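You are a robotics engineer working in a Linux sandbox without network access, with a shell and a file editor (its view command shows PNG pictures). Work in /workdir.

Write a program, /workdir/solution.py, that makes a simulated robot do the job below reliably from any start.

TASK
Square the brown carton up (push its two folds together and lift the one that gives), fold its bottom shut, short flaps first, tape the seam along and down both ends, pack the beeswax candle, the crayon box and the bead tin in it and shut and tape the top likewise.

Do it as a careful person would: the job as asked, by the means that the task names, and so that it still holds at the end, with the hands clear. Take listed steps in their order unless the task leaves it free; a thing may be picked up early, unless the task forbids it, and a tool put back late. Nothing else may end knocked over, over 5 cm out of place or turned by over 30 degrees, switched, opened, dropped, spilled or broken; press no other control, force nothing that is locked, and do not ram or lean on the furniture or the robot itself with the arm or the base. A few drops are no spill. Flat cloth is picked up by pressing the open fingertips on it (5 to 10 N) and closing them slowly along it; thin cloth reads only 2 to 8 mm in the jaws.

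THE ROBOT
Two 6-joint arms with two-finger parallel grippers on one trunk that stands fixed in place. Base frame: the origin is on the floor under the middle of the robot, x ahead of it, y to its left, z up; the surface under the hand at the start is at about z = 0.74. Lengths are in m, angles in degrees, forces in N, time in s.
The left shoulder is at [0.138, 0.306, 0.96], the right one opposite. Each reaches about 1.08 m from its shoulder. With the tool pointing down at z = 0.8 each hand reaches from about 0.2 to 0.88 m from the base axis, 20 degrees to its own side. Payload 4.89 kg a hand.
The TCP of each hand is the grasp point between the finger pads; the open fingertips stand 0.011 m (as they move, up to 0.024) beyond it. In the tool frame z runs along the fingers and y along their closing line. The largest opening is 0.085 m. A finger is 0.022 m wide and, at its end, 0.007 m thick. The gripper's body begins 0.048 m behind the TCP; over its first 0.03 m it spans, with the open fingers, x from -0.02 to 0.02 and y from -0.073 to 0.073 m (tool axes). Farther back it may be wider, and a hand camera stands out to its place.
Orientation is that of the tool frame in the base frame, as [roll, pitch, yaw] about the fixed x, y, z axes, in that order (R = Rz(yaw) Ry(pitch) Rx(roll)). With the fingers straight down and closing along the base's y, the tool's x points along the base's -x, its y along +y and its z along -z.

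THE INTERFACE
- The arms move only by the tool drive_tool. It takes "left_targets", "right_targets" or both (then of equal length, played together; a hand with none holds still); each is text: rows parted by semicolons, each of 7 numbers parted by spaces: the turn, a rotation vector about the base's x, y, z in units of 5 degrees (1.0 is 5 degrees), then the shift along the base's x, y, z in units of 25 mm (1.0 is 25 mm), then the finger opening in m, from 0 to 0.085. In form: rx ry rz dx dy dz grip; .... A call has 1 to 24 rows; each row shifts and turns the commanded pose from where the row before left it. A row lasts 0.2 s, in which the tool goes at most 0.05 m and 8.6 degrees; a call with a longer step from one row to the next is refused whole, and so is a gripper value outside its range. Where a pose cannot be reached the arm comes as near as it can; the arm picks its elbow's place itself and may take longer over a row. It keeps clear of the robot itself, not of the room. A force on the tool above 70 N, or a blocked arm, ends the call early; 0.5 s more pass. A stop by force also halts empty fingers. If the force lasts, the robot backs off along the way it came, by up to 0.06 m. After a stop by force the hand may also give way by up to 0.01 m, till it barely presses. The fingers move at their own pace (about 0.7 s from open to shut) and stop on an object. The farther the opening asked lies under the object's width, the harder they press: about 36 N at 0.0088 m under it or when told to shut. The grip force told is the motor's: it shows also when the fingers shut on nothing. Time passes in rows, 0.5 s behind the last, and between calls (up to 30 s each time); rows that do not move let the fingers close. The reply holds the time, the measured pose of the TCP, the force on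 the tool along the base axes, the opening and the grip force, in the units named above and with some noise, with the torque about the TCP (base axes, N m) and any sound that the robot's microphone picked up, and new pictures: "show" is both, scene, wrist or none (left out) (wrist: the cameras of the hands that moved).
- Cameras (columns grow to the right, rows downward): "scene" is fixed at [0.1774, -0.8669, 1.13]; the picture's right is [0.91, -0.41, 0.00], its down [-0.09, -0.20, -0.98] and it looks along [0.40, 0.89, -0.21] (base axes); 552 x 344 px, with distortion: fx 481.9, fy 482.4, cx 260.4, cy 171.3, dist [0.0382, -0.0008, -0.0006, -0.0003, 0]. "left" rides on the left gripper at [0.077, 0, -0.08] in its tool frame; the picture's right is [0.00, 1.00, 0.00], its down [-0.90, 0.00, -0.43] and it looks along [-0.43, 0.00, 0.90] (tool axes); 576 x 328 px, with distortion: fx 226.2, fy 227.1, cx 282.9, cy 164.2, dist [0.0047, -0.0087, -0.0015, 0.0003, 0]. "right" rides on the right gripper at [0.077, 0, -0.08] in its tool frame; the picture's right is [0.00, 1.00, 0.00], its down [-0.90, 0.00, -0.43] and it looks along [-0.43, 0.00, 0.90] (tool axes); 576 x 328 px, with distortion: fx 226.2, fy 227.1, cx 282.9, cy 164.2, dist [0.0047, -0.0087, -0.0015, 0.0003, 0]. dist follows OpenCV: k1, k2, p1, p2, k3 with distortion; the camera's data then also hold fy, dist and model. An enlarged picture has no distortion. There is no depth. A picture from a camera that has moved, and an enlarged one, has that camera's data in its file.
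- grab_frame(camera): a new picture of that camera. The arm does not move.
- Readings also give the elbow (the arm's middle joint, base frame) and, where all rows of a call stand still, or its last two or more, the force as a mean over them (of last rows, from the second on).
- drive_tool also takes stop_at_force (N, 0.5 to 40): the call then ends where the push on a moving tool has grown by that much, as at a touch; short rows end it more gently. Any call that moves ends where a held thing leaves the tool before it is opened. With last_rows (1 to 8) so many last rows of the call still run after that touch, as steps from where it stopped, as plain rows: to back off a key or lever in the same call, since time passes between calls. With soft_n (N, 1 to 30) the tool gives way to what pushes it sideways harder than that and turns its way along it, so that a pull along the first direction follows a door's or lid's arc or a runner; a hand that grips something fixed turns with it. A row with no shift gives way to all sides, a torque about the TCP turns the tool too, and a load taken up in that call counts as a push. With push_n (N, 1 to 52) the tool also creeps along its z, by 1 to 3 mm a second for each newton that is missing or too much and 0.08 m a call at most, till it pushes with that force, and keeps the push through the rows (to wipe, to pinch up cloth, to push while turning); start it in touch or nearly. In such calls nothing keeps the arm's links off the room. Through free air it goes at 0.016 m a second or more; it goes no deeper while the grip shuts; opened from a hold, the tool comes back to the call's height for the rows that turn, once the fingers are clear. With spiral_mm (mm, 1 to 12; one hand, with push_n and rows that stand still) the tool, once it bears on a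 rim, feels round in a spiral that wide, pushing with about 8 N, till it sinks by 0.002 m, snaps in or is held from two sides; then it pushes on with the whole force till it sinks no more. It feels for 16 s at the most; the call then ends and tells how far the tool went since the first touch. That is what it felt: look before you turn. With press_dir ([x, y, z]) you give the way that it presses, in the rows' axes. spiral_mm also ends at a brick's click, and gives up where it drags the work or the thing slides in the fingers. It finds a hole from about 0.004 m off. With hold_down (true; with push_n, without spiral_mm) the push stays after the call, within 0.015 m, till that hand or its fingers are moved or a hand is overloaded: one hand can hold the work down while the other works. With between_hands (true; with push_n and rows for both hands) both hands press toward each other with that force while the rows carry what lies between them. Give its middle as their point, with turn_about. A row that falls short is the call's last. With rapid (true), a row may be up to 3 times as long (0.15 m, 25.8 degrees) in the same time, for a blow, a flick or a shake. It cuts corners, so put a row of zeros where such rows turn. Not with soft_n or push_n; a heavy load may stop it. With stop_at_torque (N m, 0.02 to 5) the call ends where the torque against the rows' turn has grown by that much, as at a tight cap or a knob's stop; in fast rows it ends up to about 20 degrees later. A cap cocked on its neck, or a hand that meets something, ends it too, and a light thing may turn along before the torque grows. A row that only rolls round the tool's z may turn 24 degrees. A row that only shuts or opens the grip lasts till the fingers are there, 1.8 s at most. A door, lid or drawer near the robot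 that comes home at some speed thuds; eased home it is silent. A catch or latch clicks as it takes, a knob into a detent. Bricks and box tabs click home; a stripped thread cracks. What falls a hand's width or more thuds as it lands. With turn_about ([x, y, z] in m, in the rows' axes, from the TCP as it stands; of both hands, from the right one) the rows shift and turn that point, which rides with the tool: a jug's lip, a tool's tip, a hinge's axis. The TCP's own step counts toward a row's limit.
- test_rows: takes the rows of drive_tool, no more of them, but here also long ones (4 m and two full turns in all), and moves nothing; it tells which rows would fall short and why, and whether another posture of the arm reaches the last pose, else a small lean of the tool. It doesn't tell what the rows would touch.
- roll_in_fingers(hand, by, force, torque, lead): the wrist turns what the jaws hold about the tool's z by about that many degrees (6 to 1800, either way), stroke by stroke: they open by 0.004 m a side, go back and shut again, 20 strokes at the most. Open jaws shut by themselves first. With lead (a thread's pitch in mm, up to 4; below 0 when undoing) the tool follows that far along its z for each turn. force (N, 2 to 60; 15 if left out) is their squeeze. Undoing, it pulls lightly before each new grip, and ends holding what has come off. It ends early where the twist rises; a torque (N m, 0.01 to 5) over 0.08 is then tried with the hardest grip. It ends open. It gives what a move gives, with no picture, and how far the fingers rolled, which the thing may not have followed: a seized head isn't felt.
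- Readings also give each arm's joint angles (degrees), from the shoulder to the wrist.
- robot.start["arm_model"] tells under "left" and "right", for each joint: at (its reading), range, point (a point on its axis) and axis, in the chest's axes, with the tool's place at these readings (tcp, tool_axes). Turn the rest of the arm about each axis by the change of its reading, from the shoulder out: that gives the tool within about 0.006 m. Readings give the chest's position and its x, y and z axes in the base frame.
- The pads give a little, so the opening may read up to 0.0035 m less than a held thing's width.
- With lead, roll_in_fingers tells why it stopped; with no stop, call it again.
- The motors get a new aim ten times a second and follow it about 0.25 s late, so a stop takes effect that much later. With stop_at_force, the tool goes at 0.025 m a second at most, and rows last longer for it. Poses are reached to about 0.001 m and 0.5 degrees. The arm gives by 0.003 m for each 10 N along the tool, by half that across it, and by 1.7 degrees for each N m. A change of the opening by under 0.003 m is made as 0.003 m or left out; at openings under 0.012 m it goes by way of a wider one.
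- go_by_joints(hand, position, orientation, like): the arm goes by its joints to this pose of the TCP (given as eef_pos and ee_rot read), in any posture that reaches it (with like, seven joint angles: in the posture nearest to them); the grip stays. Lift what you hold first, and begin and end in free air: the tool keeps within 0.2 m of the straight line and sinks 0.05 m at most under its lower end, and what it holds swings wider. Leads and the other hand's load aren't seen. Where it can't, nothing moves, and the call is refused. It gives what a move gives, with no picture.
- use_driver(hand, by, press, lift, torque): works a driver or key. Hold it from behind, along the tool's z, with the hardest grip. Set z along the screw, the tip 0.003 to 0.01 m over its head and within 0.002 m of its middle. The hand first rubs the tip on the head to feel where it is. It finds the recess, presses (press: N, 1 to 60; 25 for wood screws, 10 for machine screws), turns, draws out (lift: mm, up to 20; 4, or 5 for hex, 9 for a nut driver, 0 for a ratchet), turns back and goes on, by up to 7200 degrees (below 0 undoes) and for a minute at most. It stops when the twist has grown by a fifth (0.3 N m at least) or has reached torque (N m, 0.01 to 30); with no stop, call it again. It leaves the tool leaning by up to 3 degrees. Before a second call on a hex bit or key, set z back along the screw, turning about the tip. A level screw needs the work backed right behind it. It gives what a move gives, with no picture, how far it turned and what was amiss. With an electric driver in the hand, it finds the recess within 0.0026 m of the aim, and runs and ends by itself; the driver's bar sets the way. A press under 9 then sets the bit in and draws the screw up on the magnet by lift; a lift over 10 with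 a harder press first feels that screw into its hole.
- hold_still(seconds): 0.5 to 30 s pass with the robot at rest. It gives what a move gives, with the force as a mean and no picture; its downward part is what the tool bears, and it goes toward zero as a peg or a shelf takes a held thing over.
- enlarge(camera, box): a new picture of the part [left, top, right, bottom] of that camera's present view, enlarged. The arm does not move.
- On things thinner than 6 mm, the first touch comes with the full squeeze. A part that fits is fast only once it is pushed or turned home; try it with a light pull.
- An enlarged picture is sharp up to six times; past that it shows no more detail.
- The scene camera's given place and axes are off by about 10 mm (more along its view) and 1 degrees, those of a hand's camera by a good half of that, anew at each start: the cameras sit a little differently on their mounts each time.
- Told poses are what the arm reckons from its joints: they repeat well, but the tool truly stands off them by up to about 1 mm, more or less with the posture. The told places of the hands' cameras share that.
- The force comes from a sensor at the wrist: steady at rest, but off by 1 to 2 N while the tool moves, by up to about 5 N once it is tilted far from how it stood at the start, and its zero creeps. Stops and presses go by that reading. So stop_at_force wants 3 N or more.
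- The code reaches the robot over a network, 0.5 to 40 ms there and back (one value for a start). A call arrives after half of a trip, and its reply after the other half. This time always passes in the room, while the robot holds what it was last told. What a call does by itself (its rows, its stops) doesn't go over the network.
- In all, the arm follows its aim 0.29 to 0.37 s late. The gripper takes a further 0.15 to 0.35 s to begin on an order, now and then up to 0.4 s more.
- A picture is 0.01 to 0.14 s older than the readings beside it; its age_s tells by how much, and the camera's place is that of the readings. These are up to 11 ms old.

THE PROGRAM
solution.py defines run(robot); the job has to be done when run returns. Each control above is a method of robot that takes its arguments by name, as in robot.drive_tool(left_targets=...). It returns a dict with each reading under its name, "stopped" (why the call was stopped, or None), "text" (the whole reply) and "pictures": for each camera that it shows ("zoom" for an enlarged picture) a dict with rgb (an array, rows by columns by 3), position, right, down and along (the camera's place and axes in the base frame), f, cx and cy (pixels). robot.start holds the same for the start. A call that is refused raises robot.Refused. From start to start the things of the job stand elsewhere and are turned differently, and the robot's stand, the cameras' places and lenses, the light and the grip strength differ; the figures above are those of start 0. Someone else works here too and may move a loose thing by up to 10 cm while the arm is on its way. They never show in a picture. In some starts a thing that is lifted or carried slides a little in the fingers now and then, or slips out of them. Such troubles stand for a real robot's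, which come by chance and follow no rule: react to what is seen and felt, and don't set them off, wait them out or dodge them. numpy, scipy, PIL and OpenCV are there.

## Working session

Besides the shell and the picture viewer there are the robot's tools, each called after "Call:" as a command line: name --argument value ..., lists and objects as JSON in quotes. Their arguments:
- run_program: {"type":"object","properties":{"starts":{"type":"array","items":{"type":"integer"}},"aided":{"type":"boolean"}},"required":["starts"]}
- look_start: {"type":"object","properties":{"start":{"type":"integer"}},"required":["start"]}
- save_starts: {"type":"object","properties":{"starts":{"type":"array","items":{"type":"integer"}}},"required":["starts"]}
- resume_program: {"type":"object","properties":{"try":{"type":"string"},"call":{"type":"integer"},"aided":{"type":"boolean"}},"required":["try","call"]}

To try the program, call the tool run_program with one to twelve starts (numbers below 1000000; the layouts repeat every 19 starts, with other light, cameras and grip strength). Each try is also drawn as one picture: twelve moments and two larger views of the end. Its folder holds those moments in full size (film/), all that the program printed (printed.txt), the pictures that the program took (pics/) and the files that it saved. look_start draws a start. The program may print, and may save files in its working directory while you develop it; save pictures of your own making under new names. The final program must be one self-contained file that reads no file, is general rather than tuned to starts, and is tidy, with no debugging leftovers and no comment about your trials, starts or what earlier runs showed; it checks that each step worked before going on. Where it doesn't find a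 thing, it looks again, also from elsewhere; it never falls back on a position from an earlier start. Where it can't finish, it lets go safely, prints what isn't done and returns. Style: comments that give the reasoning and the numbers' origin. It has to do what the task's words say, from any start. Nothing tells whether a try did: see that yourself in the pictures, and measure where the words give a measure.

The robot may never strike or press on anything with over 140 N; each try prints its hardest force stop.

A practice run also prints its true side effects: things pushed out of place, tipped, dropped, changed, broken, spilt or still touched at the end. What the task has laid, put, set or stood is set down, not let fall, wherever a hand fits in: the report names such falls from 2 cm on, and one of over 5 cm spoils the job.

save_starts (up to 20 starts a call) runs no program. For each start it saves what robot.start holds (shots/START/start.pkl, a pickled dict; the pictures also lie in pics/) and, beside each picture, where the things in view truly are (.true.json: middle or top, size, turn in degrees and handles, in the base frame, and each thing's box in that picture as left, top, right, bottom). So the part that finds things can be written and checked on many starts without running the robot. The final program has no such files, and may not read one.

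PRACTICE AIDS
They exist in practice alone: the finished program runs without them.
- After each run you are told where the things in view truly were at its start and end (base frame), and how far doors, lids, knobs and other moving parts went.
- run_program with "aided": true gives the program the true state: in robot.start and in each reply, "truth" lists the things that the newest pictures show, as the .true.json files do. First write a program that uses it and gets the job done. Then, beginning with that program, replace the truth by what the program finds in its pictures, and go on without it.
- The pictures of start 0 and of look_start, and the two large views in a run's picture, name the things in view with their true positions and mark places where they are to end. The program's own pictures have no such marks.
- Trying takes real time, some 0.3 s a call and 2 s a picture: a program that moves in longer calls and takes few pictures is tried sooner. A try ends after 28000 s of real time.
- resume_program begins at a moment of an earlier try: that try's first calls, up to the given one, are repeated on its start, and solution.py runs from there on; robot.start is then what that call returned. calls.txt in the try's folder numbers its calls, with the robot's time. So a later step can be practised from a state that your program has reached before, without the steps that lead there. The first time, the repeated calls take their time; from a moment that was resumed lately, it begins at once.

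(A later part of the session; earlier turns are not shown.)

```bash
cd /workdir && ls src && cat lg.sh && grep -n -i "reach its goal\|mishap" runs/069_start141/log.txt | head
```

```text
a_geom.py
b_arm.py
c_vision.py
d_things.py
e_look.py
f_room.py
g_poses.py
h_strokes.py
i_job.py
#!/bin/bash
# lg.sh run from to : log lines of calls from..to
awk -v a=$2 -v b=$3 '{ if (match($0,/^ *\[?[0-9]+/)) { s=substr($0,RSTART,RLENGTH); gsub(/[^0-9]/,"",s); n=s+0 } if (n>=a && n<=b) print }' runs/$1/log.txt | sed -e 's/np.int64//g; s/; the commanded.*//; s/, approached as far as the arm can//' | cut -c1-${4:-170}
177:[254 t=474] MISHAP pack the bead tin the fingers have missed the bead tin
194:[272 t=502] MISHAP pack the bead tin the right hand does not reach its goal
```

```bash
cd /workdir && cat src/c_vision.py src/d_things.py
```

```text
# ---------------------------------------------------------------- pictures

class Camera:
    """A hand camera: its white balance, and how far it sits from its told place (shift, then turn, in its own axes)."""
    SPREAD = [0.008, 0.008, 0.015, 0.012, 0.012, 0.012]     # that error as the robot's description gives it, m and rad

    def __init__(self, picture):
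        self.error = np.zeros(6)
        # The table fills much of the first picture; its red and blue are 0.82 and 0.87 of its green.
        rgb = cv2.GaussianBlur(picture['rgb'].astype(np.float32), (0, 0), 1) + 8
        red, green, blue = rgb.transpose(2, 0, 1)
        table = (green > 1.1 * red) & (green > blue) & (green > 60)
        self.gains = np.ones(3, np.float32)
        if table.mean() > 0.03:
            self.gains[::2] = 0.82 / np.median((red / green)[table]), 0.87 / np.median((blue / green)[table])


class View:
    """One picture, freed of distortion and colour cast, with its colours sorted into classes."""

    def __init__(self, picture, camera):
        self.camera = camera
        self.told = np.array(picture['position']), np.column_stack([picture[k] for k in ('right', 'down', 'along')])
        self.lens = np.array([[picture['f'], 0, picture['cx']],
                              [0, picture.get('fy', picture['f']), picture['cy']], [0, 0, 1]])
        rgb = picture['rgb'].astype(np.float32)
        free = np.ones(rgb.shape[:2], np.float32)
        if picture.get('dist') is not None:
            rgb, free = (cv2.undistort(m, self.lens, np.array(picture['dist'], float)) for m in (rgb, free))
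        self.rgb = rgb * camera.gains
        # The camera's own fingers come into the picture from below, no farther than 6 degrees
        # under its axis; there, whatever is near to black is taken for them.
        soft = cv2.GaussianBlur(self.rgb, (0, 0), 0.8)
        self.light = np.percentile(soft[..., 1], 75)
        below = np.arange(len(rgb))[:, None] > picture['cy'] + 0.09 * picture['f']
        grey = np.ptp(soft, axis=2) < 0.15 * self.light
        own = below & grey & (soft.max(axis=2) < 0.42 * self.light)
        own = cv2.morphologyEx(np.uint8(own), cv2.MORPH_OPEN, np.ones((5, 5), np.uint8))
        self.free = (cv2.dilate(own, np.ones((17, 17), np.uint8)) == 0) & (free > 0.99)
        # Classes by the logarithms of red and blue over green, which shade leaves nearly as they are.
        r, g, b = np.log(soft + 8).transpose(2, 0, 1)
        u, v, bright = r - g, b - g, soft[..., 1] / self.light
        self.colour = {
            'green': ramp(-u, 0.05, 0.14) * ramp(-v, -0.03, 0.05),
            'tan': ramp(u, 0.05, 0.15) * ramp(-v, 0.1, 0.2) * ramp(-u, -0.7, -0.55),
            'blue': ramp(v - u, 0.2, 0.35) * ramp(-u, 0.04, 0.1) * ramp(v, 0.05, 0.15),
            'purple': ramp(v, 0.1, 0.2) * ramp(u, 0.03, 0.1) * ramp(v - u, -0.03, 0.03),
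            'yellow': ramp(u, 0.03, 0.1) * np.maximum(ramp(-v - 1.6 * u, 0.05, 0.3) * ramp(bright, 0.45, 0.7),
                                                      ramp(-v - 1.6 * u, 0.65, 0.95)),      # in the light, or in the shade
            'white': ramp(-np.hypot(u - 0.04, v + 0.04), -0.22, -0.15) * ramp(bright, 0.45, 0.65),
        }

    def pose(self):
        (place, axes), error = self.told, self.camera.error
        return place + axes @ error[:3], axes @ Rotation.from_rotvec(error[3:]).as_matrix()

    def project(self, points):
        place, axes = self.pose()
        seen = (np.asarray(points) - place) @ axes @ self.lens.T
        return seen[..., :2] / np.maximum(seen[..., 2:], 0.005)

    def read(self, layer, pixels):
        """A layer's values at these pixels (rows by columns by 2), zero outside the picture."""
        pixels = np.clip(pixels, -9, 9999).astype(np.float32)
        return cv2.remap(layer.astype(np.float32), pixels, None, cv2.INTER_LINEAR)


STEP = 0.005    # cell size of the plans in which things are sought


def plan(views, height, middle, half, colours):
    """The colours that the views show on a level plane: 1 there, -1 not there, 0 unseen."""
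    offsets = np.arange(-half, half + STEP / 2, STEP)
    x, y = np.meshgrid(middle[0] + offsets, middle[1] + offsets)
    cells = np.dstack([x, y, np.full_like(x, TABLE + height)])
    total, layers = 1e-3, dict.fromkeys(colours, 0)
    for view in views:
        pixels = view.project(cells)
        weight = view.read(view.free, pixels) * (0.4 / np.linalg.norm(cells - view.pose()[0], axis=2)) ** 4
        total = total + weight
        for name in layers:
            layers[name] = layers[name] + weight * (2 * view.read(view.colour[name], pixels) - 1)
    return cells, {name: np.float32(layer / total) for name, layer in layers.items()}


def search(views, thing, middle, radius, headings):
    """The pose at which the plan looks most like the thing's patches of colour, and how well (0 to 1)."""
    cells, layers = plan(views, thing.top, middle, radius + thing.reach, {p[0] for p in thing.patches})
    n = int(thing.reach / STEP)
    x, y = np.meshgrid(*[np.arange(-n, n + 1) * STEP] * 2)
    within = np.linalg.norm(cells[..., :2] - middle[:2], axis=2) <= radius
    best = -np.inf, None
    for angle in headings:
        u, v = cos(angle) * x + sin(angle) * y, cos(angle) * y - sin(angle) * x
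        score = 0
        for colour, weight, shape in thing.patches:
            mask = np.float32(shape(u, v))
            score = score + weight * cv2.filter2D(layers[colour], -1, mask / mask.sum())
        score = np.where(within, score, -1)
        at = np.unravel_index(score.argmax(), score.shape)
        if score[at] > best[0]:
            best = score[at], np.array([*cells[at][:2], angle])
    return best[1], best[0]


def outline(view, solids):
    """Points on the outline that convex solids make in a view, as (corner, corner, share, solid)."""
    corners = [view.project(s) for s in solids]
    hulls = [cv2.convexHull(np.float32(c), returnPoints=False)[:, 0] for c in corners]
    first = np.cumsum([0] + [len(s) for s in solids])
    rows = []
    for k, hull in enumerate(hulls):
        for a, b in zip(hull, np.roll(hull, -1)):
            n = int(np.clip(np.linalg.norm(corners[k][a] - corners[k][b]) / 4, 1, 100))
            rows += [(first[k] + a, first[k] + b, (i + 0.5) / n, k) for i in range(n)]
    a, b, share, solid = np.array(rows).T
    a, b, solid, share = a.astype(int), b.astype(int), solid.astype(int), share[:, None]
    points = np.concatenate(solids)
    pixels, along = view.project(points[a] * (1 - share) + points[b] * share), np.concatenate(corners)
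    along = along[b] - along[a]
    outward = along[:, ::-1] * [1, -1] / np.maximum(np.linalg.norm(along, axis=1, keepdims=True), 1e-9)
    covered = np.zeros(view.free.shape, np.uint8)
    for c, hull in zip(corners, hulls):
        cv2.fillConvexPoly(covered, np.int32(np.clip(c[hull], -1e5, 1e5) * 16), 1, shift=4)
    keep = view.read(covered, (pixels + 2.5 * outward)[None])[0] < 0.5
    for side in (-3, 3):
        keep &= view.read(view.free, (pixels + side * outward)[None])[0] > 0.99
    return a[keep], b[keep], share[keep], solid[keep], pixels[keep], outward[keep]


def sweep(views, model, numbers, radius):
    """The numbers with that place and heading at which a model's outline best parts tan from other colours."""
    solids, middle = [s for s, _ in model(numbers)], np.array([*numbers[:2], 0])
    offsets = np.arange(-radius, radius + 0.005, 0.01)
    moves = box(offsets, offsets, range(-30, 31, 6))
    turns = Rotation.from_euler('z', moves[:, 2:], degrees=True).as_matrix()
    points, score = np.concatenate(solids) - middle, -np.linalg.norm(moves * [1, 1, 0.002], axis=1)
    for view in views:
        a, b, share, _, _, outward = (column[::3] for column in outline(view, solids))
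        if len(a):
            edge = points[a] * (1 - share) + points[b] * share
            pixels = view.project(np.einsum('fij,nj->fni', turns, edge) + (middle + moves * [1, 1, 0])[:, None])
            inside, outside = (view.read(view.colour['tan'], pixels + side * outward) for side in (-6, 6))
            score = score + ((inside - outside) * view.read(view.free, pixels + 6 * outward)).sum(axis=1)
    return np.r_[numbers[:3] + moves[score.argmax()], numbers[3:]]


def fit(views, model, start, spread, reaches=(10, 6, 3, 2)):
    """Move a model till its outline lies on the edges in the views.

    model(numbers) gives convex solids, each with the mix of red, green and blue that is higher
    inside it than around it. spread tells how far each number may well be off at the start.
    Returns the numbers and the share of the outline that is confirmed.
    """
    numbers, spread = np.array(start, float), np.array(spread, float)
    mixes = [tuple(mix) for _, mix in model(numbers)]
    layers = [{mix: cv2.GaussianBlur(v.rgb @ np.float32(mix), (0, 0), 0.8) / v.light for mix in set(mixes)}
              for v in views]
    for reach in reaches:
        solids, edges = [s for s, _ in model(numbers)], []
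        steps = np.arange(-reach - 1, reach + 1.01, 0.25)
        for view, layer in zip(views, layers):
            a, b, share, solid, pixels, outward = outline(view, solids)
            if not len(a):
                continue
            across = pixels[:, None] + steps[:, None] * outward[:, None]
            values = {mix: view.read(layer[mix], across) for mix in layer}
            values = np.array([values[mixes[k]][i] for i, k in enumerate(solid)])
            fall = (values[:, :-8] - values[:, 8:]) * (view.read(view.free, across)[:, 4:-4] > 0.99)
            peak = (fall * np.exp(-0.5 * (steps[4:-4] / reach) ** 2)).argmax(axis=1)
            near = np.abs(np.arange(fall.shape[1]) - peak[:, None]) <= 6
            strength = fall[np.arange(len(peak)), peak]
            mass = np.maximum(fall - 0.7 * strength[:, None], 0) * near + 1e-9
            offset = (mass * steps[4:-4]).sum(axis=1) / mass.sum(axis=1)
            edges.append((view, a, b, share, pixels + offset[:, None] * outward, outward, ramp(strength, 0.03, 0.1)))
        if not edges:
            return numbers, 0.0

        def gaps(trial):
            points = np.concatenate([s for s, _ in model(trial)])
            return np.concatenate([((view.project(points[a] * (1 - share) + points[b] * share) - found)
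                                    * outward).sum(axis=1) for view, a, b, share, found, outward, _ in edges])

        weight = np.concatenate([e[-1] for e in edges])
        for _ in range(4):
            gap = gaps(numbers)
            slopes = np.column_stack([(gaps(numbers + 0.01 * d) - gap) / 0.01 for d in np.diag(spread)])
            trust = weight / (1 + (gap / (0.3 * reach)) ** 2)
            normal = slopes.T @ (trust[:, None] * slopes) + np.eye(len(spread))
            numbers -= spread * np.linalg.solve(normal, slopes.T @ (trust * gap) + (numbers - start) / spread)
    return numbers, np.mean(weight * (np.abs(gaps(numbers)) < 1.5))


def tape_contrast(view, frame, point, normal):
    """How much more orange than the card beside it each half of the 0.048 wide tape is at a point; 0 if it is hidden."""
    points = placed(frame, point + np.outer((-0.016, -0.011, 0.011, 0.016, -0.037, -0.032, 0.032, 0.037), Y))
    pixels = view.project(points)[None]
    if view.read(view.free, pixels).min() < 0.99 or unit(view.pose()[0] - points[0]) @ turn(Z, frame[2]) @ normal < 0.3:
        return np.zeros(2)
    orange = np.log(view.read(cv2.GaussianBlur(view.rgb, (0, 0), 1), pixels)[0] + 8) @ [1, 0, -1]
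    on_tape, beside = orange.reshape(2, 2, 2).mean(axis=2)
    return on_tape - beside

# ---------------------------------------------------------------- the things
# Sizes are in m, in each thing's own frame, with z from the table top.

# Mixes of red, green and blue for fit().
WARM, COLD, AMBER, SUNNY, VIOLET = (1, -1, 0), (-0.7, -0.3, 1), (0.6, 0, -1), (0, 1, -1), (0, -1, 1)
LIGHT, GREY = (0, 1, 0), (0.6, -1, 0.6)


def rectangle(x, y, rim=0.0):
    """A rectangle of these half sizes, or else the band of width rim around it."""
    if rim:
        return lambda u, v: rectangle(x + rim, y + rim)(u, v) & ~rectangle(x, y)(u, v)
    return lambda u, v: (np.abs(u) < x) & (np.abs(v) < y)


def ring(inner, outer, x=0.0, y=0.0):
    return lambda u, v: (np.hypot(u - x, v - y) >= inner) & (np.hypot(u - x, v - y) < outer)


class Thing:
    """What a thing looks like: patches of colour at the height of its top, and solids."""

    def __init__(self, name, top, reach, patches, solids, headings=(0,), width=None):
        self.name, self.top, self.reach, self.width = name, top, reach, width
        self.patches, self.solids, self.headings = patches, solids, headings

    def model(self, pose):
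        """A fourth number of the pose, if there is one, is the height that the thing stands on."""
        return [(placed(pose, solid + sum(pose[3:]) * Z), mix) for solid, mix in self.solids]


# The flat carton: x runs from its left fold to its right one. The flaps are 4 mm narrower than the walls.
FLAT = Thing('flat carton', 0.01, 0.25,
             [('tan', 0.6, rectangle(0.18, 0.12)), ('green', 0.4, rectangle(0.19, 0.13, 0.02))],
             [(box((-0.1865, 0.1865), (-0.05, 0.05), (0.001, 0.009)), WARM),
              (box((-0.182, 0.182), (-0.1255, 0.1255), (0.001, 0.011)), WARM)], range(-180, 0, 5))

# The tape gun lies on its side: x runs from the handle's end to the roller, the roll is to the left.
HANDLE, ROLL = box((-0.153, -0.03), (-0.028, -0.007), (0.012, 0.046)), drum(0.036, 0.011, 0.052, (0.004, 0.054))
GUN = Thing('tape gun', 0.05, 0.17,
            [('blue', 0.35, ring(0, 0.034, 0.036, 0.011)), ('tan', 0.25, ring(0.04, 0.051, 0.036, 0.011)),
             ('blue', 0.4, lambda u, v: rectangle(0.055, 0.009)(u + 0.092, v + 0.0175))],
            [(HANDLE, COLD), (drum(0.036, 0.011, 0.038, (0.054,)), COLD)], range(-180, 180, 6), width=0.022)

# On its other side it shows the metal plate, which leaves a slice of the roll to be seen; the handle's end is down.
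GUN_FLIPPED = Thing('tape gun', 0.05, 0.17,
                    [('tan', 0.2, lambda u, v: ring(0.04, 0.051, 0.036, -0.011)(u, v) & (v < -0.025)),
                     ('blue', 0.2, lambda u, v: ring(0, 0.035, 0.036, -0.011)(u, v) & (v < -0.024)),
                     ('white', 0.25, lambda u, v: rectangle(0.05, 0.022)(u - 0.02, v - 0.01)),
                     ('blue', 0.35, lambda u, v: rectangle(0.05, 0.009)(u + 0.097, v - 0.0185))],
                    [(box((-0.153, -0.04), (0.008, 0.029), (0.004, 0.038)) @ turn(Y, 4) + 0.007 * Z, COLD),
                     (drum(0.036, -0.011, 0.052, (0.005, 0.053)) @ turn(Y, 4), AMBER),
                     (np.array([(-0.04, 0.037, 0), (-0.04, -0.017, 0), (0.072, -0.017, 0), (0.147, 0.05, 0)]) @ turn(Y, 4) + 0.058 * Z, GREY)],
                    range(-180, 180, 6), width=0.022)


def on_rim(pitch, top, roll, handle):
    """The gun standing on the rim of its roll, nose down by pitch and the plate to the right.

    roll and handle are the x at which their middles are seen from above.
    """
    return Thing('tape gun', top, 0.17,
                 [('tan', 0.35, lambda u, v: rectangle(0.04, 0.02)(u - roll, v)),
                  ('tan', -0.2, lambda u, v: rectangle(0.04, 0.01)(u - roll, np.abs(v) - 0.045)),
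                  ('blue', 0.45, lambda u, v: rectangle(0.048, 0.014)(u - handle, v))],
                 [((solid - (0.036, 0.011, 0.029)) @ turn(X, 90) @ turn(Y, -pitch) + (0.04, 0, 0.052), mix)
                  for solid, mix in ((HANDLE, COLD), (ROLL, WARM))], range(-180, 180, 6), width=0.034)


# Its second foot is then the end of its handle, or else its roller.
GUN_ON_EDGE, GUN_ON_NOSE = on_rim(-21, 0.06, 0.04, -0.085), on_rim(49, 0.13, 0.075, -0.025)

GUN_BODY = [box((-0.153, 0), (-0.029, -0.006), (0,)), drum(0.036, 0.011, 0.052, (0,)),
            np.r_[drum(0.141, -0.048, 0.013, (0,)), drum(0.06, -0.01, 0.03, (0,))]]       # seen from above

BOARD = 0.008   # thickness of the board that the three things lie on
CANDLE = Thing('beeswax candle', BOARD + 0.035, 0.05,
               [('yellow', 0.5, ring(0, 0.023)), ('yellow', -0.5, ring(0.031, 0.043))],
               [(drum(0, 0, 0.025, (0, 0.035)), SUNNY)], width=0.05)
CRAYONS = Thing('crayon box', BOARD + 0.03, 0.07,
                [('white', 0.5, rectangle(0.041, 0.023)), ('white', -0.5, rectangle(0.046, 0.029, 0.012))],
                [(box((-0.0425, 0.0425), (-0.025, 0.025), (0.03,)), LIGHT)], range(0, 180, 6), width=0.05)
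TIN = Thing('bead tin', BOARD + 0.03, 0.05,
            [('purple', 0.5, ring(0, 0.025)), ('purple', -0.5, ring(0.036, 0.048))],
            [(drum(0, 0, 0.027, (0, 0.03)), VIOLET)], width=0.054)
GOODS = CANDLE, CRAYONS, TIN


def fallen(thing, colour, mix, solid):
    """One of the goods as it lies after a fall, where it shows a rectangle of one colour from above."""
    x, y, top = solid.max(axis=0)
    return Thing(thing.name, 0.8 * top, thing.reach, [(colour, 0.5, rectangle(x - 0.002, y - 0.002)),
                                                      (colour, -0.5, rectangle(x + 0.004, y + 0.004, 0.012))],
                 [(solid, mix)], range(0, 180, 10), width=2 * y)


# The ways that each thing may lie. The round ones may roll on their sides; the crayon box is blue but for its label.
LIES = {GUN: (GUN, GUN_FLIPPED, GUN_ON_EDGE, GUN_ON_NOSE),
        CANDLE: (CANDLE, fallen(CANDLE, 'yellow', SUNNY, drum(-0.025, 0, 0.025, (-0.0175, 0.0175)) @ turn(Y, -90))),
        TIN: (TIN, fallen(TIN, 'purple', VIOLET, drum(-0.027, 0, 0.027, (-0.015, 0.015)) @ turn(Y, -90))),
        CRAYONS: (CRAYONS, *(fallen(CRAYONS, 'blue', COLD, box((-0.0425, 0.0425), (-y, y), (0, z)))
                             for y, z in ((0.025, 0.03), (0.015, 0.05))))}

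# The leaflet's foot: x points to its back. It is an A3 sheet that leans back by 27 degrees.
LEAFLET = Thing('leaflet', 0.0, 0.27,
                [('white', 0.5, lambda u, v: rectangle(0.015, 0.205)(u - 0.018, v)),
                 ('white', -0.5, lambda u, v: rectangle(0.015, 0.205, 0.03)(u - 0.018, v) & (u < 0.02))],
                [], range(-80, 81, 4))
FLAT_OUTLINE = np.array([[x, y, 0] for x in np.linspace(-0.1865, 0.1865, 13) for y in np.linspace(-0.1255, 0.1255, 9)
                         if abs(x) > 0.18 or abs(y) > 0.12])


# The carton: its flaps hinge 0.1117 and 0.0767 from its middle and are 0.075 long. The long flaps'
# hinges (the rim) lie 0.101 apart, the short flaps' 4 mm inside that at either end.
HALF_LENGTH, HALF_WIDTH = 0.1117, 0.0767
RIM = {'bottom': 0.177, 'top': 0.103}       # its height when that end is up
FOOT = box((-0.114, 0, 0.114), (-0.0785, 0.0785), (0,))


def standing(end):
    """Model of the carton with this end up: pose, skew, and the left, right, near and far flaps' angles."""
    def model(numbers):
        solids = [box((-0.114, 0.114), (-0.0785, 0.0785), (0.002, RIM[end]))]
        for inward, angle in zip((-Y, Y, X, -X), numbers[4:]):
            out, half, drop = (HALF_WIDTH, 0.107, 0) if inward[1] else (HALF_LENGTH, 0.072, 0.004)
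            axes = [np.cross(Z, inward), sin(angle) * inward + cos(angle) * Z, sin(angle) * Z - cos(angle) * inward]
            solids.append(box((-half, half), (0, 0.075), (-0.0015, 0.002)) @ axes + (RIM[end] - drop) * Z - out * inward)
        return [(placed(numbers, s + s[:, 1:2] * sin(numbers[3]) * X), WARM) for s in solids]
    return model


def lying(far):
    """Model of the carton on a short wall, reaching from 0.126 before its walls' middle to far behind it."""
    def model(numbers):
        solid = box((-0.126, far), (-0.0785, 0.0785), (0.001, 0.226))
        return [(placed(numbers, solid + solid[:, 2:] * (sin(numbers[3]) * Y + (cos(numbers[3]) - 1) * Z)), WARM)]
    return model


# For each state of the carton: its model, the height to look at, the model's further numbers, and their spread.
# Lying open it leans over by its own weight; folded long flaps spring back half way.
STATES = {'squared': (lying(0.126), 0.13, [19], [5]), 'on its end': (lying(0.0555), 0.13, [0], [2])}
for _end in RIM:
    STATES[_end + ' open'] = standing(_end), RIM[_end] - 0.02, [0, 0, 0, 0, 0], [3, 5, 5, 5, 5]
    STATES[_end + ' folded'] = standing(_end), RIM[_end] - 0.02, [0, 48, 46, 87, 87], [2, 6, 6, 1, 1]
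    STATES[_end + ' shut'] = standing(_end), RIM[_end] - 0.02, [0, 90, 90, 90, 90], [2, 1, 1, 1, 1]
```

```bash
cd /workdir && cat src/e_look.py src/f_room.py src/g_poses.py
```

```text
# ---------------------------------------------------------------- finding things

SURE = 0.62     # recognise() gives 0.7 to 1 for a thing that is there, and up to 0.6 for its look-alikes


class Eyes:
    """Takes the hands' cameras to where they see a thing, and measures it."""

    def __init__(self, robot, arms):
        self.robot, self.arms = robot, arms
        self.cameras = {hand: Camera(robot.start['pictures'][hand]) for hand in HANDS}
        self.first = [View(robot.start['pictures'][hand], self.cameras[hand]) for hand in HANDS]

    def look(self, hand):
        if self.arms.off_aim(hand) and np.linalg.norm(self.arms.force(hand)) < 3:
            self.arms.take_pose(hand)       # the aim has drifted at a stop
        return View(self.robot.grab_frame(camera=hand)['pictures'][hand], self.cameras[hand])

    def look_from(self, **poses):
        """Pictures from these poses of the hands, or from as near to them as the arms get."""
        with contextlib.suppress(OutOfReach):
            self.arms.travel(**poses)
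        return [self.look(hand) for hand in poses]

    @staticmethod
    def viewpoint(hand, pose, height, distance, facing, lean=0.0):
        """A pose from which the part of the picture above the fingers shows a place from this distance."""
        target = np.array([pose[0], pose[1], TABLE + height]) - 0.02 * level(facing)
        inward = np.cross((target - BASE[hand]) * [1, 1, 0], Z)
        options = []
        for extra in range(0, 61, 5):       # a far place is seen at a slant
            R = turn(inward, extra) @ leaning(level(facing), lean)
            options.append((target - (distance - 0.08) * R[:, 2], R, 0.085))
        return max(options, key=lambda o: min(slack(hand, *o[:2]), 15))

    def survey(self):
        """Find the carton, the gun and the goods, and look at them from all sides; returns the views and the places."""
        views, self.first = self.first, []      # a second survey begins afresh: a thing may have been moved
        starts = {hand: np.array(self.robot.start[hand + '_eef_pos']) for hand in HANDS}
        facing = heading(np.cross(starts['left'] - starts['right'], Z))
        for shift in (-0.04 * X, 0.12 * X, 0.2 * Y, -0.2 * Y):
            views += self.look_from(**{hand: self.viewpoint(hand, starts[hand] + shift, 0, 0.5, facing) for hand in HANDS})
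            found = {t: search(views, t, sum(starts.values()) / 2, 0.75, t.headings) for t in (FLAT, GUN, TIN)}
            if all(score > 0.45 for _, score in found.values()):
                break
        else:
            raise Failed('the carton, the tape gun and the goods are not all to be seen')
        flat, gun, tin = (found[t][0] for t in (FLAT, GUN, TIN))
        goods = search(views, CRAYONS, tin, 0.2, CRAYONS.headings)[0]
        facing = heading(goods - gun) - 90
        for turned, lean in ((60, 10), (-60, 0)):
            views += self.look_from(left=self.viewpoint('left', 0.6 * goods + 0.4 * flat, 0, 0.42, facing - turned, lean),
                                    right=self.viewpoint('right', 0.65 * gun + 0.35 * flat, 0, 0.42, facing + turned, lean))
        views += self.look_from(left=self.viewpoint('left', goods, 0.03, 0.3, facing),
                                right=self.viewpoint('right', gun - 0.03 * level(gun[2]), 0.03, 0.33, facing))
        views += self.look_from(left=self.viewpoint('left', flat, 0, 0.4, facing))
        places = {thing: search(views, thing, near, 0.05, thing.headings)[0] for thing, near in ((FLAT, flat), (GUN, gun))}
        places.update({thing: np.r_[search(views, thing, goods, 0.2, thing.headings)[0], BOARD] for thing in GOODS})
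        return views, self.calibrate(views, places)

    def calibrate(self, views, places):
        """Find where the cameras truly sit, and the things' exact places, from the things' known sizes."""
        def all_places(numbers):
            return {thing: np.r_[place, places[thing][3:]] for thing, place in zip(places, numbers[12:].reshape(-1, 3))}

        def scene(numbers):
            for camera, error in zip(self.cameras.values(), numbers[:12].reshape(2, 6)):
                camera.error = error
            return [solid for thing, place in all_places(numbers).items() for solid in thing.model(place)]

        start = np.concatenate([np.zeros(12)] + [place[:3] for place in places.values()])
        numbers, confirmed = fit(views, scene, start, Camera.SPREAD * 2 + [0.02, 0.02, 8] * len(places), (16, 12, 9, 6, 4, 3, 2))
        log('calibrated', confirmed, numbers[:12], list(all_places(numbers).values()))
        if confirmed < 0.7:
            raise Failed('the pictures do not agree on where the things are')
        return all_places(numbers)

    @staticmethod
    def measure(views, thing, near):
        """A thing's place, if it is within some 15 mm of this one, and the share of its outline that is confirmed."""
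        place, confirmed = fit(views, thing.model, near, (0.02, 0.02, 8, 0.005)[:len(near)], (16, 10, 6, 3, 2))
        log('measure', thing.name, place, place - near, confirmed)
        return place, confirmed

    def recognise(self, view, thing, near):
        """The way that a thing lies within 0.25 of a place, where exactly, and how sure that is (0 to 1)."""
        options = []
        for lie in LIES[thing]:
            rough, likeness = search([view], lie, near, 0.25, lie.headings)
            place, confirmed = self.measure([view], lie, np.r_[rough, near[3:]])
            options.append((lie, place, 0.7 * likeness + 0.3 * confirmed))
        log('recognise', thing.name, [o[1:] for o in options])
        return max(options, key=lambda option: option[2])

    def locate(self, thing, hand, near):
        """Look at a thing from right above. If it has been moved or has fallen, it is sought all around.

        Returns the way that it lies, its place and the view.
        """
        spots = [near[:3] + shift for shift in (0 * X, -0.1 * X, 0.12 * X, 0.25 * Y, -0.25 * Y)]
        for _ in range(8):
            spot = spots.pop(0)
            view, = self.look_from(**{hand: self.viewpoint(hand, spot, 0, 0.48, heading(spot - BASE[hand]))})
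            lie, place, sure = self.recognise(view, thing, np.r_[spot, near[3:]])
            if sure > SURE and np.linalg.norm((place[:3] - spot)[:2]) < 0.06:
                return lie, place, view
            if sure > SURE:
                spots.insert(0, place[:3])
            if not spots:
                break
        raise Failed(f'the {thing.name} is not to be seen')

    def look_aslant(self, frame, height, distance=0.43, lean=22):
        """Pictures of a place from its left and its right near corner, by the hands that are free."""
        return self.look_from(**{hand: self.viewpoint(hand, frame, height, distance, frame[2] - 55 * SIDE[hand], lean)
                                 for hand in HANDS if hand not in self.arms.loads})


# ---------------------------------------------------------------- room to work

class Room:
    """The table as a map of what is free, and how easily the arms can take a pose over it."""
    LOW = 0.06      # the height of all that lies about: the gun is the thickest thing, 0.058

    def __init__(self, views, flat, gun):
        # A spot is free if any one picture shows the table there, or if the carton or the gun lies on it.
        self.cells = plan([], 0, flat, 0.9, ())[0]
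        free = np.zeros(self.cells.shape[:2], np.uint8)
        for view in views:
            free |= view.read(view.colour['green'] * view.free, view.project(self.cells)) > 0.6
        self.draw(free, placed(flat, FLAT_OUTLINE * 1.02), 1)
        for solid in GUN_BODY:
            self.draw(free, placed(gun, (solid[:, None] + drum(0, 0, 0.015, (0,))).reshape(-1, 3)), 1)
        free = cv2.morphologyEx(free, cv2.MORPH_OPEN, np.ones((2, 2), np.uint8))
        free = cv2.morphologyEx(free, cv2.MORPH_CLOSE, np.ones((3, 3), np.uint8))
        labels = cv2.connectedComponents(free)[1]
        free = np.uint8(labels == labels[len(free) // 2, len(free) // 2])
        table = cv2.fillConvexPoly(np.zeros_like(free), cv2.convexHull(cv2.findNonZero(free)), 1)
        self.to_edge = self.distances(table)
        self.free = free | (self.to_edge < 0.015)
        self.mark_gun(gun)
        leaflet, score = search(views, LEAFLET, flat, 0.55, LEAFLET.headings)
        self.leaflet = leaflet if score > 0.45 else None

    def mark_gun(self, pose):
        """Enter where the gun lies; None takes it off the map."""
        free = self.free.copy()
        for solid in GUN_BODY if pose is not None else ():
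            self.draw(free, placed(pose, solid), 0)
        self.to_things = self.distances(free)

    @staticmethod
    def distances(inside):
        inside = np.uint8(inside)
        return STEP * (cv2.distanceTransform(inside, cv2.DIST_L2, 5) - cv2.distanceTransform(1 - inside, cv2.DIST_L2, 5))

    def index(self, points):
        return np.int32(np.clip(np.round((points[..., :2] - self.cells[0, 0, :2]) / STEP), 0, len(self.cells) - 1))

    def draw(self, layer, points, value):
        cv2.fillConvexPoly(layer, cv2.convexHull(self.index(points)), value)

    def lookup(self, layer, points):
        index = self.index(points)
        return layer[index[..., 1], index[..., 0]]

    def gaps(self, points, low=LOW):
        """How far these points are from the leaflet and from the low things on the table."""
        height = points[..., 2] - TABLE
        beside, above = self.lookup(self.to_things, points), height - low
        gaps = np.where(above > 0, np.hypot(np.maximum(beside, 0), above), beside)
        if self.leaflet is not None:
            u, v, _ = np.moveaxis((points - [*self.leaflet[:2], 0]) @ turn(Z, self.leaflet[2]), -1, 0)
            out = np.array([sin(27) * height - cos(27) * u, np.abs(v) - 0.21, height - 0.265, u - 0.2])
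            gaps = np.minimum(gaps, np.linalg.norm(np.maximum(out, 0), axis=0) + np.minimum(out.max(axis=0), 0))
        return gaps

    def ease(self, frames, **named):
        """For each frame, the ease of the hardest pose."""
        return self.eases(frames, **named).min(axis=1)

    def eases(self, frames, load=None, gaps=None, **ways):
        """For each frame (x, y, heading), how easily the hands take each of these poses, given in that frame.

        1 stands for 15 degrees to spare in every joint and 15 mm around the arms; below 0 it can't be done.
        """
        frames = np.atleast_2d(frames)
        turns = Rotation.from_euler('z', frames[:, 2:], degrees=True).as_matrix()
        scores, arms = {}, []
        for hand, way in ways.items():
            p = all_placed(frames, [g[0] for g in way])
            R = turns[:, None] @ np.array([g[1] for g in way])
            spare, _, arm = posture(hand, p, R)
            own = np.array([gripper(g[2]) + (load if load and hand == 'right' else []) for g in way])
            balls = np.concatenate([p[:, :, None] + np.einsum('fnij,nkj->fnki', R, own[..., :3]), arm], axis=2)
            radii = np.r_[own[0, :, 3], [0.06] * 3, [0.05] * 2, 0.106, 0.066, 0.08, 0.085, 0.095]     # the last five with the robot's own margin
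            arms.append((balls, radii))
            x, y, z = np.moveaxis(balls[:, :, :-7], -1, 0)
            trunk = np.minimum(np.hypot(x, y) - 0.08, np.hypot(np.maximum(x - 0.15, 0), np.maximum(z - 0.8, 0)))
            scores[hand + ' reach'] = spare / 15
            scores[hand + ' things'] = ((gaps or self.gaps)(balls) - radii).min(axis=2) / 0.015
            scores[hand + ' table'] = (balls[:, :, 4:, 2] - TABLE - radii[4:]).min(axis=2) / 0.015
            scores[hand + ' trunk'] = (trunk - radii[:-7]).min(axis=2) / 0.015
            scores[hand + ' itself'] = between_balls(balls[:, :, :-9], radii[:-9], balls[:, :, -4:], radii[-4:]) / 0.015
        if len(arms) == 2:
            (left, left_radii), (right, right_radii) = arms
            scores['arms'] = np.minimum(between_balls(left[:, :, -10:], left_radii[-10:], right, right_radii),
                                        between_balls(left, left_radii, right[:, :, -10:], right_radii[-10:])) / 0.015
        note(scores)
        return np.min(list(scores.values()), axis=0)


def gripper(opening):
    """Balls (x, y, z, radius) in the tool frame that stand for fingertips, knuckles, body and camera."""
    y = opening / 2
    return [(0, side * at, z, r) for at, z, r in ((y + 0.003, tip(opening) - 0.008, 0.012), (0.3 * y + 0.042, -0.05, 0.02))
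            for side in (1, -1)] + [(-0.01, 0, -0.1, 0.045), (0, 0, -0.17, 0.045), (0.08, 0, -0.1, 0.028)]


def from_box(points, place, half, top, hollow=False):
    """How far points are from a box on the table, or from the walls of a hollow one."""
    local = np.abs((points - placed(place, 0 * Z)) @ turn(Z, place[2]))[..., :2] - half
    beside = np.linalg.norm(np.maximum(local, 0), axis=-1) + hollow * np.minimum(local.max(axis=-1), 0)
    return np.hypot(beside, np.maximum(points[..., 2] - TABLE - top, 0))


def between_balls(a, a_radii, b, b_radii):
    return (np.linalg.norm(a[..., None, :] - b[..., None, :, :], axis=-1) - a_radii[:, None] - b_radii).min(axis=(-1, -2))


# ---------------------------------------------------------------- where the hands go
# Poses are (position, orientation, opening) in the carton's frame: x along the seam and away from
# the robot, y to the left, z from the table top.


def on(frame, pose):
    """A pose, or a list of them, taken from a frame (x, y, heading) to the base frame."""
    if isinstance(pose, list):
        return [on(frame, p) for p in pose]
    return placed(frame, pose[0]), turn(Z, frame[2]) @ pose[1], pose[2]


def shifted(pose, by):
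    return pose[0] + by, pose[1], pose[2]


def fingertips(point, R, opening):
    """The pose that puts the middle between the fingertips at a point."""
    return np.asarray(point, float) - tip(opening) * R[:, 2], R, opening


def at_fold(hand, angle, squeeze, lap=0.003, lean=0.0):
    """A hand's two fingers against a fold of the carton, which rests on its lowest hinge at y = 0.

    The wall from that hinge to the fold (0.22 on the left, 0.15 on the right) has risen by angle.
    The fingers stand squeeze too close, and reach down past the fold by lap.
    """
    side = SIDE[hand]
    wall = 0.22 if hand == 'left' else 0.15
    R = leaning(-side * Y, lean)
    point = np.array([0, side * wall * cos(angle), 0.0035 + wall * sin(angle)])
    point += (0.0123 - squeeze) * R[:, 0] + lap * R[:, 2]      # half a finger's width and half the board
    if angle > 45:                          # a steep wall meets the leaning fingers' tips before their sides
        point += side * Y * max(lap, 0) * sin(max(lean + angle - 90, 0))
    point[2] = max(point[2], 0.0005 + 0.011 * sin(lean))
    return fingertips(point, R, 0.05)


def at_wall(hand, height, slope, gap):
    """A hand's two fingers on the middle of a long wall; slope turns both hands about the line between them."""
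    inward, along = -SIDE[hand] * Y, sin(slope) * X - cos(slope) * Z
    R = tool(cos(40) * inward + sin(40) * along, sin(40) * inward - cos(40) * along)
    return fingertips(height * Z - (0.0785 + gap) * inward - 0.011 * R[:, 0], R, 0.07)


def on_flap(hinge, inward, angle, radius, R, opening, off=0.0):
    """Fingertips on the outside of a flap that has been folded inward by angle, radius from its hinge."""
    normal = sin(angle) * Z - cos(angle) * inward
    off += 0.0015 + 0.011 * abs(normal @ R[:, 0]) + 0.007 * abs(normal @ R[:, 1]) / (2 if opening else 1)    # half a board, half a finger
    return fingertips(hinge + radius * (sin(angle) * inward + cos(angle) * Z) + off * normal, R, opening)


def on_far_flap(rim, angle, off=0.0):
    """The right hand, wide open along the seam: its far finger folds the far short flap."""
    pose = on_flap(np.array([HALF_LENGTH, -0.018, rim - 0.004]), -X, angle, np.interp(angle, (0, 90), (0.06, 0.066)),
                   leaning(Y, 0), 0.085, off)
    return shifted(pose, -0.046 * X)


def on_near_flap(rim, angle, off=0.0, turned=0.0):
    return on_flap(np.array([-HALF_LENGTH, -0.012, rim - 0.004]), X, angle, np.interp(angle, (0, 90), (0.06, 0.04)),
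                   leaning(level(turned), np.interp(angle, (0, 90), (20, 40))), 0.0, off)


def on_long_flap(hand, rim, angle, lean, off=0.0, turned=0.0):
    side = SIDE[hand]
    return on_flap(np.array([0, side * HALF_WIDTH, rim]), -side * Y, angle, np.interp(angle, (0, 90), (0.062, 0.048)),
                   leaning(level(-side * (90 - turned)), lean), 0.0, off)


# How the hand holds the gun: where along the handle, how high over its middle, and the fingers' slant towards
# its nose. It is taken close to the roll. Lifted, it sags till the handle's end bears on the hand, 6 degrees on.
TAKEN, HELD = np.array([-0.052, 0, 35]), np.array([-0.052, 0, 41])
ROLLER = np.array([0.141, -0.048, 0.031])


def at_gun(hold):
    """The hand at the handle, in the frame of the lying gun."""
    return np.array([hold[0], -0.0175, 0.029 + hold[1]]), leaning(X, hold[2]), 0.0


# Balls (x, y, z, radius) in the tool frame that stand for the held gun's roll, handle and roller.
GUN_LOAD = [(*(middle - at_gun(HELD)[0]) @ at_gun(HELD)[1], radius)
            for middle, radius in (((0.036, 0.011, 0.029), 0.053), ((-0.14, -0.0175, 0.029), 0.02), (ROLLER, 0.02))]


def gun_in_hand(hand_pose, hold):
    """Model of the held gun: its handle, its roll, and the tape that runs from there round the roller."""
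    p, R, _ = at_gun(hold)
    edges = 0.007, 0.055
    tape = np.r_[drum(*ROLLER[:2], 0.0125, edges), box((0.082,), (0.036,), edges)]
    return [(hand_pose[0] + (solid - p) @ R @ hand_pose[1].T, mix)
            for solid, mix in ((HANDLE, COLD), (drum(0.036, 0.011, 0.052, edges), AMBER), (tape, AMBER))]


def at_handle(lie):
    """The ways to take the gun from above, as it lies: with the camera to the back or the front, and at a slant.

    Fingers that lean over the roll take it farther back.
    """
    *point, pitch = {GUN: (-0.052, -0.0175, 0.029, 0), GUN_FLIPPED: (-0.07, 0.0185, 0.028, 0),
                     GUN_ON_EDGE: (-0.07, 0, 0.04, 0), GUN_ON_NOSE: (0, 0, 0.141, 42)}[lie]
    return [(point - 0.01 * (lean < 0) * turn(Y, pitch) @ X, turn(Y, pitch - lean) @ leaning(side * X, 0), 0.0)
            for side, lean in ((1, 0), (1, 20), (-1, 0), (-1, 20), (1, 35), (-1, 35), (1, -25))]


def tipped(lie, grasp):
    """The hand when it has rolled a fallen gun to the right.

    Such a roll takes a flipped gun onto its rim, and from there onto its plate. It goes past the angle
    at which the gun balances, 60 and 20 degrees.
    """
    (x, _, z), R, _ = grasp
    height, roll = (0.064, turn(Y, -8) @ turn(X, 72)) if lie is GUN_FLIPPED else ((z + 0.025) * cos(45), turn(X, 45))
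    return np.array([x, 0, height]), roll @ R, 0.0


def at_goods(lean, off=0.0):
    """The hand at one of the goods, in its frame; the fingertips stay 7 mm over what it stands on."""
    return np.array([off, 0, 0.028]), leaning(X, lean), 0.075


def gun_axes(dive):
    """The gun standing over the seam with its nose pointing away, and down by dive."""
    nose = cos(dive) * X - sin(dive) * Z
    return np.column_stack([nose, np.cross(-Y, nose), -Y])


def with_roller(point, dive, hold=HELD):
    """The right hand's pose that puts the roller's middle at a point."""
    axes, (p, R, opening) = gun_axes(dive), at_gun(hold)
    return point + axes @ (p - ROLLER), axes @ R, opening


def on_seam(x, z, facing, dive, force, hold):
    """The roller pressed on the carton at (x, z), where its face looks away from the robot (0), up (90) or back (180).

    Arm and grip give 0.4 mm a newton along the gun, and 1.5 mm across it.
    """
    normal, lever = cos(facing) * X + sin(facing) * Z, unit(gun_axes(dive) @ (ROLLER - at_gun(hold)[0]))
    give = 0.0015 * normal - 0.0011 * lever * (lever @ normal)
    return with_roller(np.array([x, 0, z]) + 0.012 * normal - force * give, dive, hold)


def facing_gun(top):
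    """The left hand over the near end; its camera looks past the right flap at the gun, below the open fingers."""
    return fingertips([-0.09, -0.06, top + 0.125], leaning(level(-41), 45), 0.085)


def over_end(top, side, lean):
    """A hand whose camera looks back and down at the far (1) or near (-1) end wall, between the open fingers."""
    R = leaning(-side * X, -lean)
    camera = np.array([side * 0.114, 0, top - 0.03]) + 0.23 * (side * sin(33) * X + cos(33) * Z)
    return camera - R @ [0.077, 0, -0.08], R, 0.085


def on_both_flaps(top, lean):
    """The left hand with a finger on each long flap, at the near end."""
    return fingertips([-0.08, 0, top + 0.011 * sin(lean)], leaning(X, lean), 0.07)


def beside_seam(top, towards):
    """The left hand, shut, on the left long flap and clear of the gun's track."""
    return fingertips([0.06, 0.025, top + 0.011 * sin(45)], leaning(level(towards), 45), 0.0)
```

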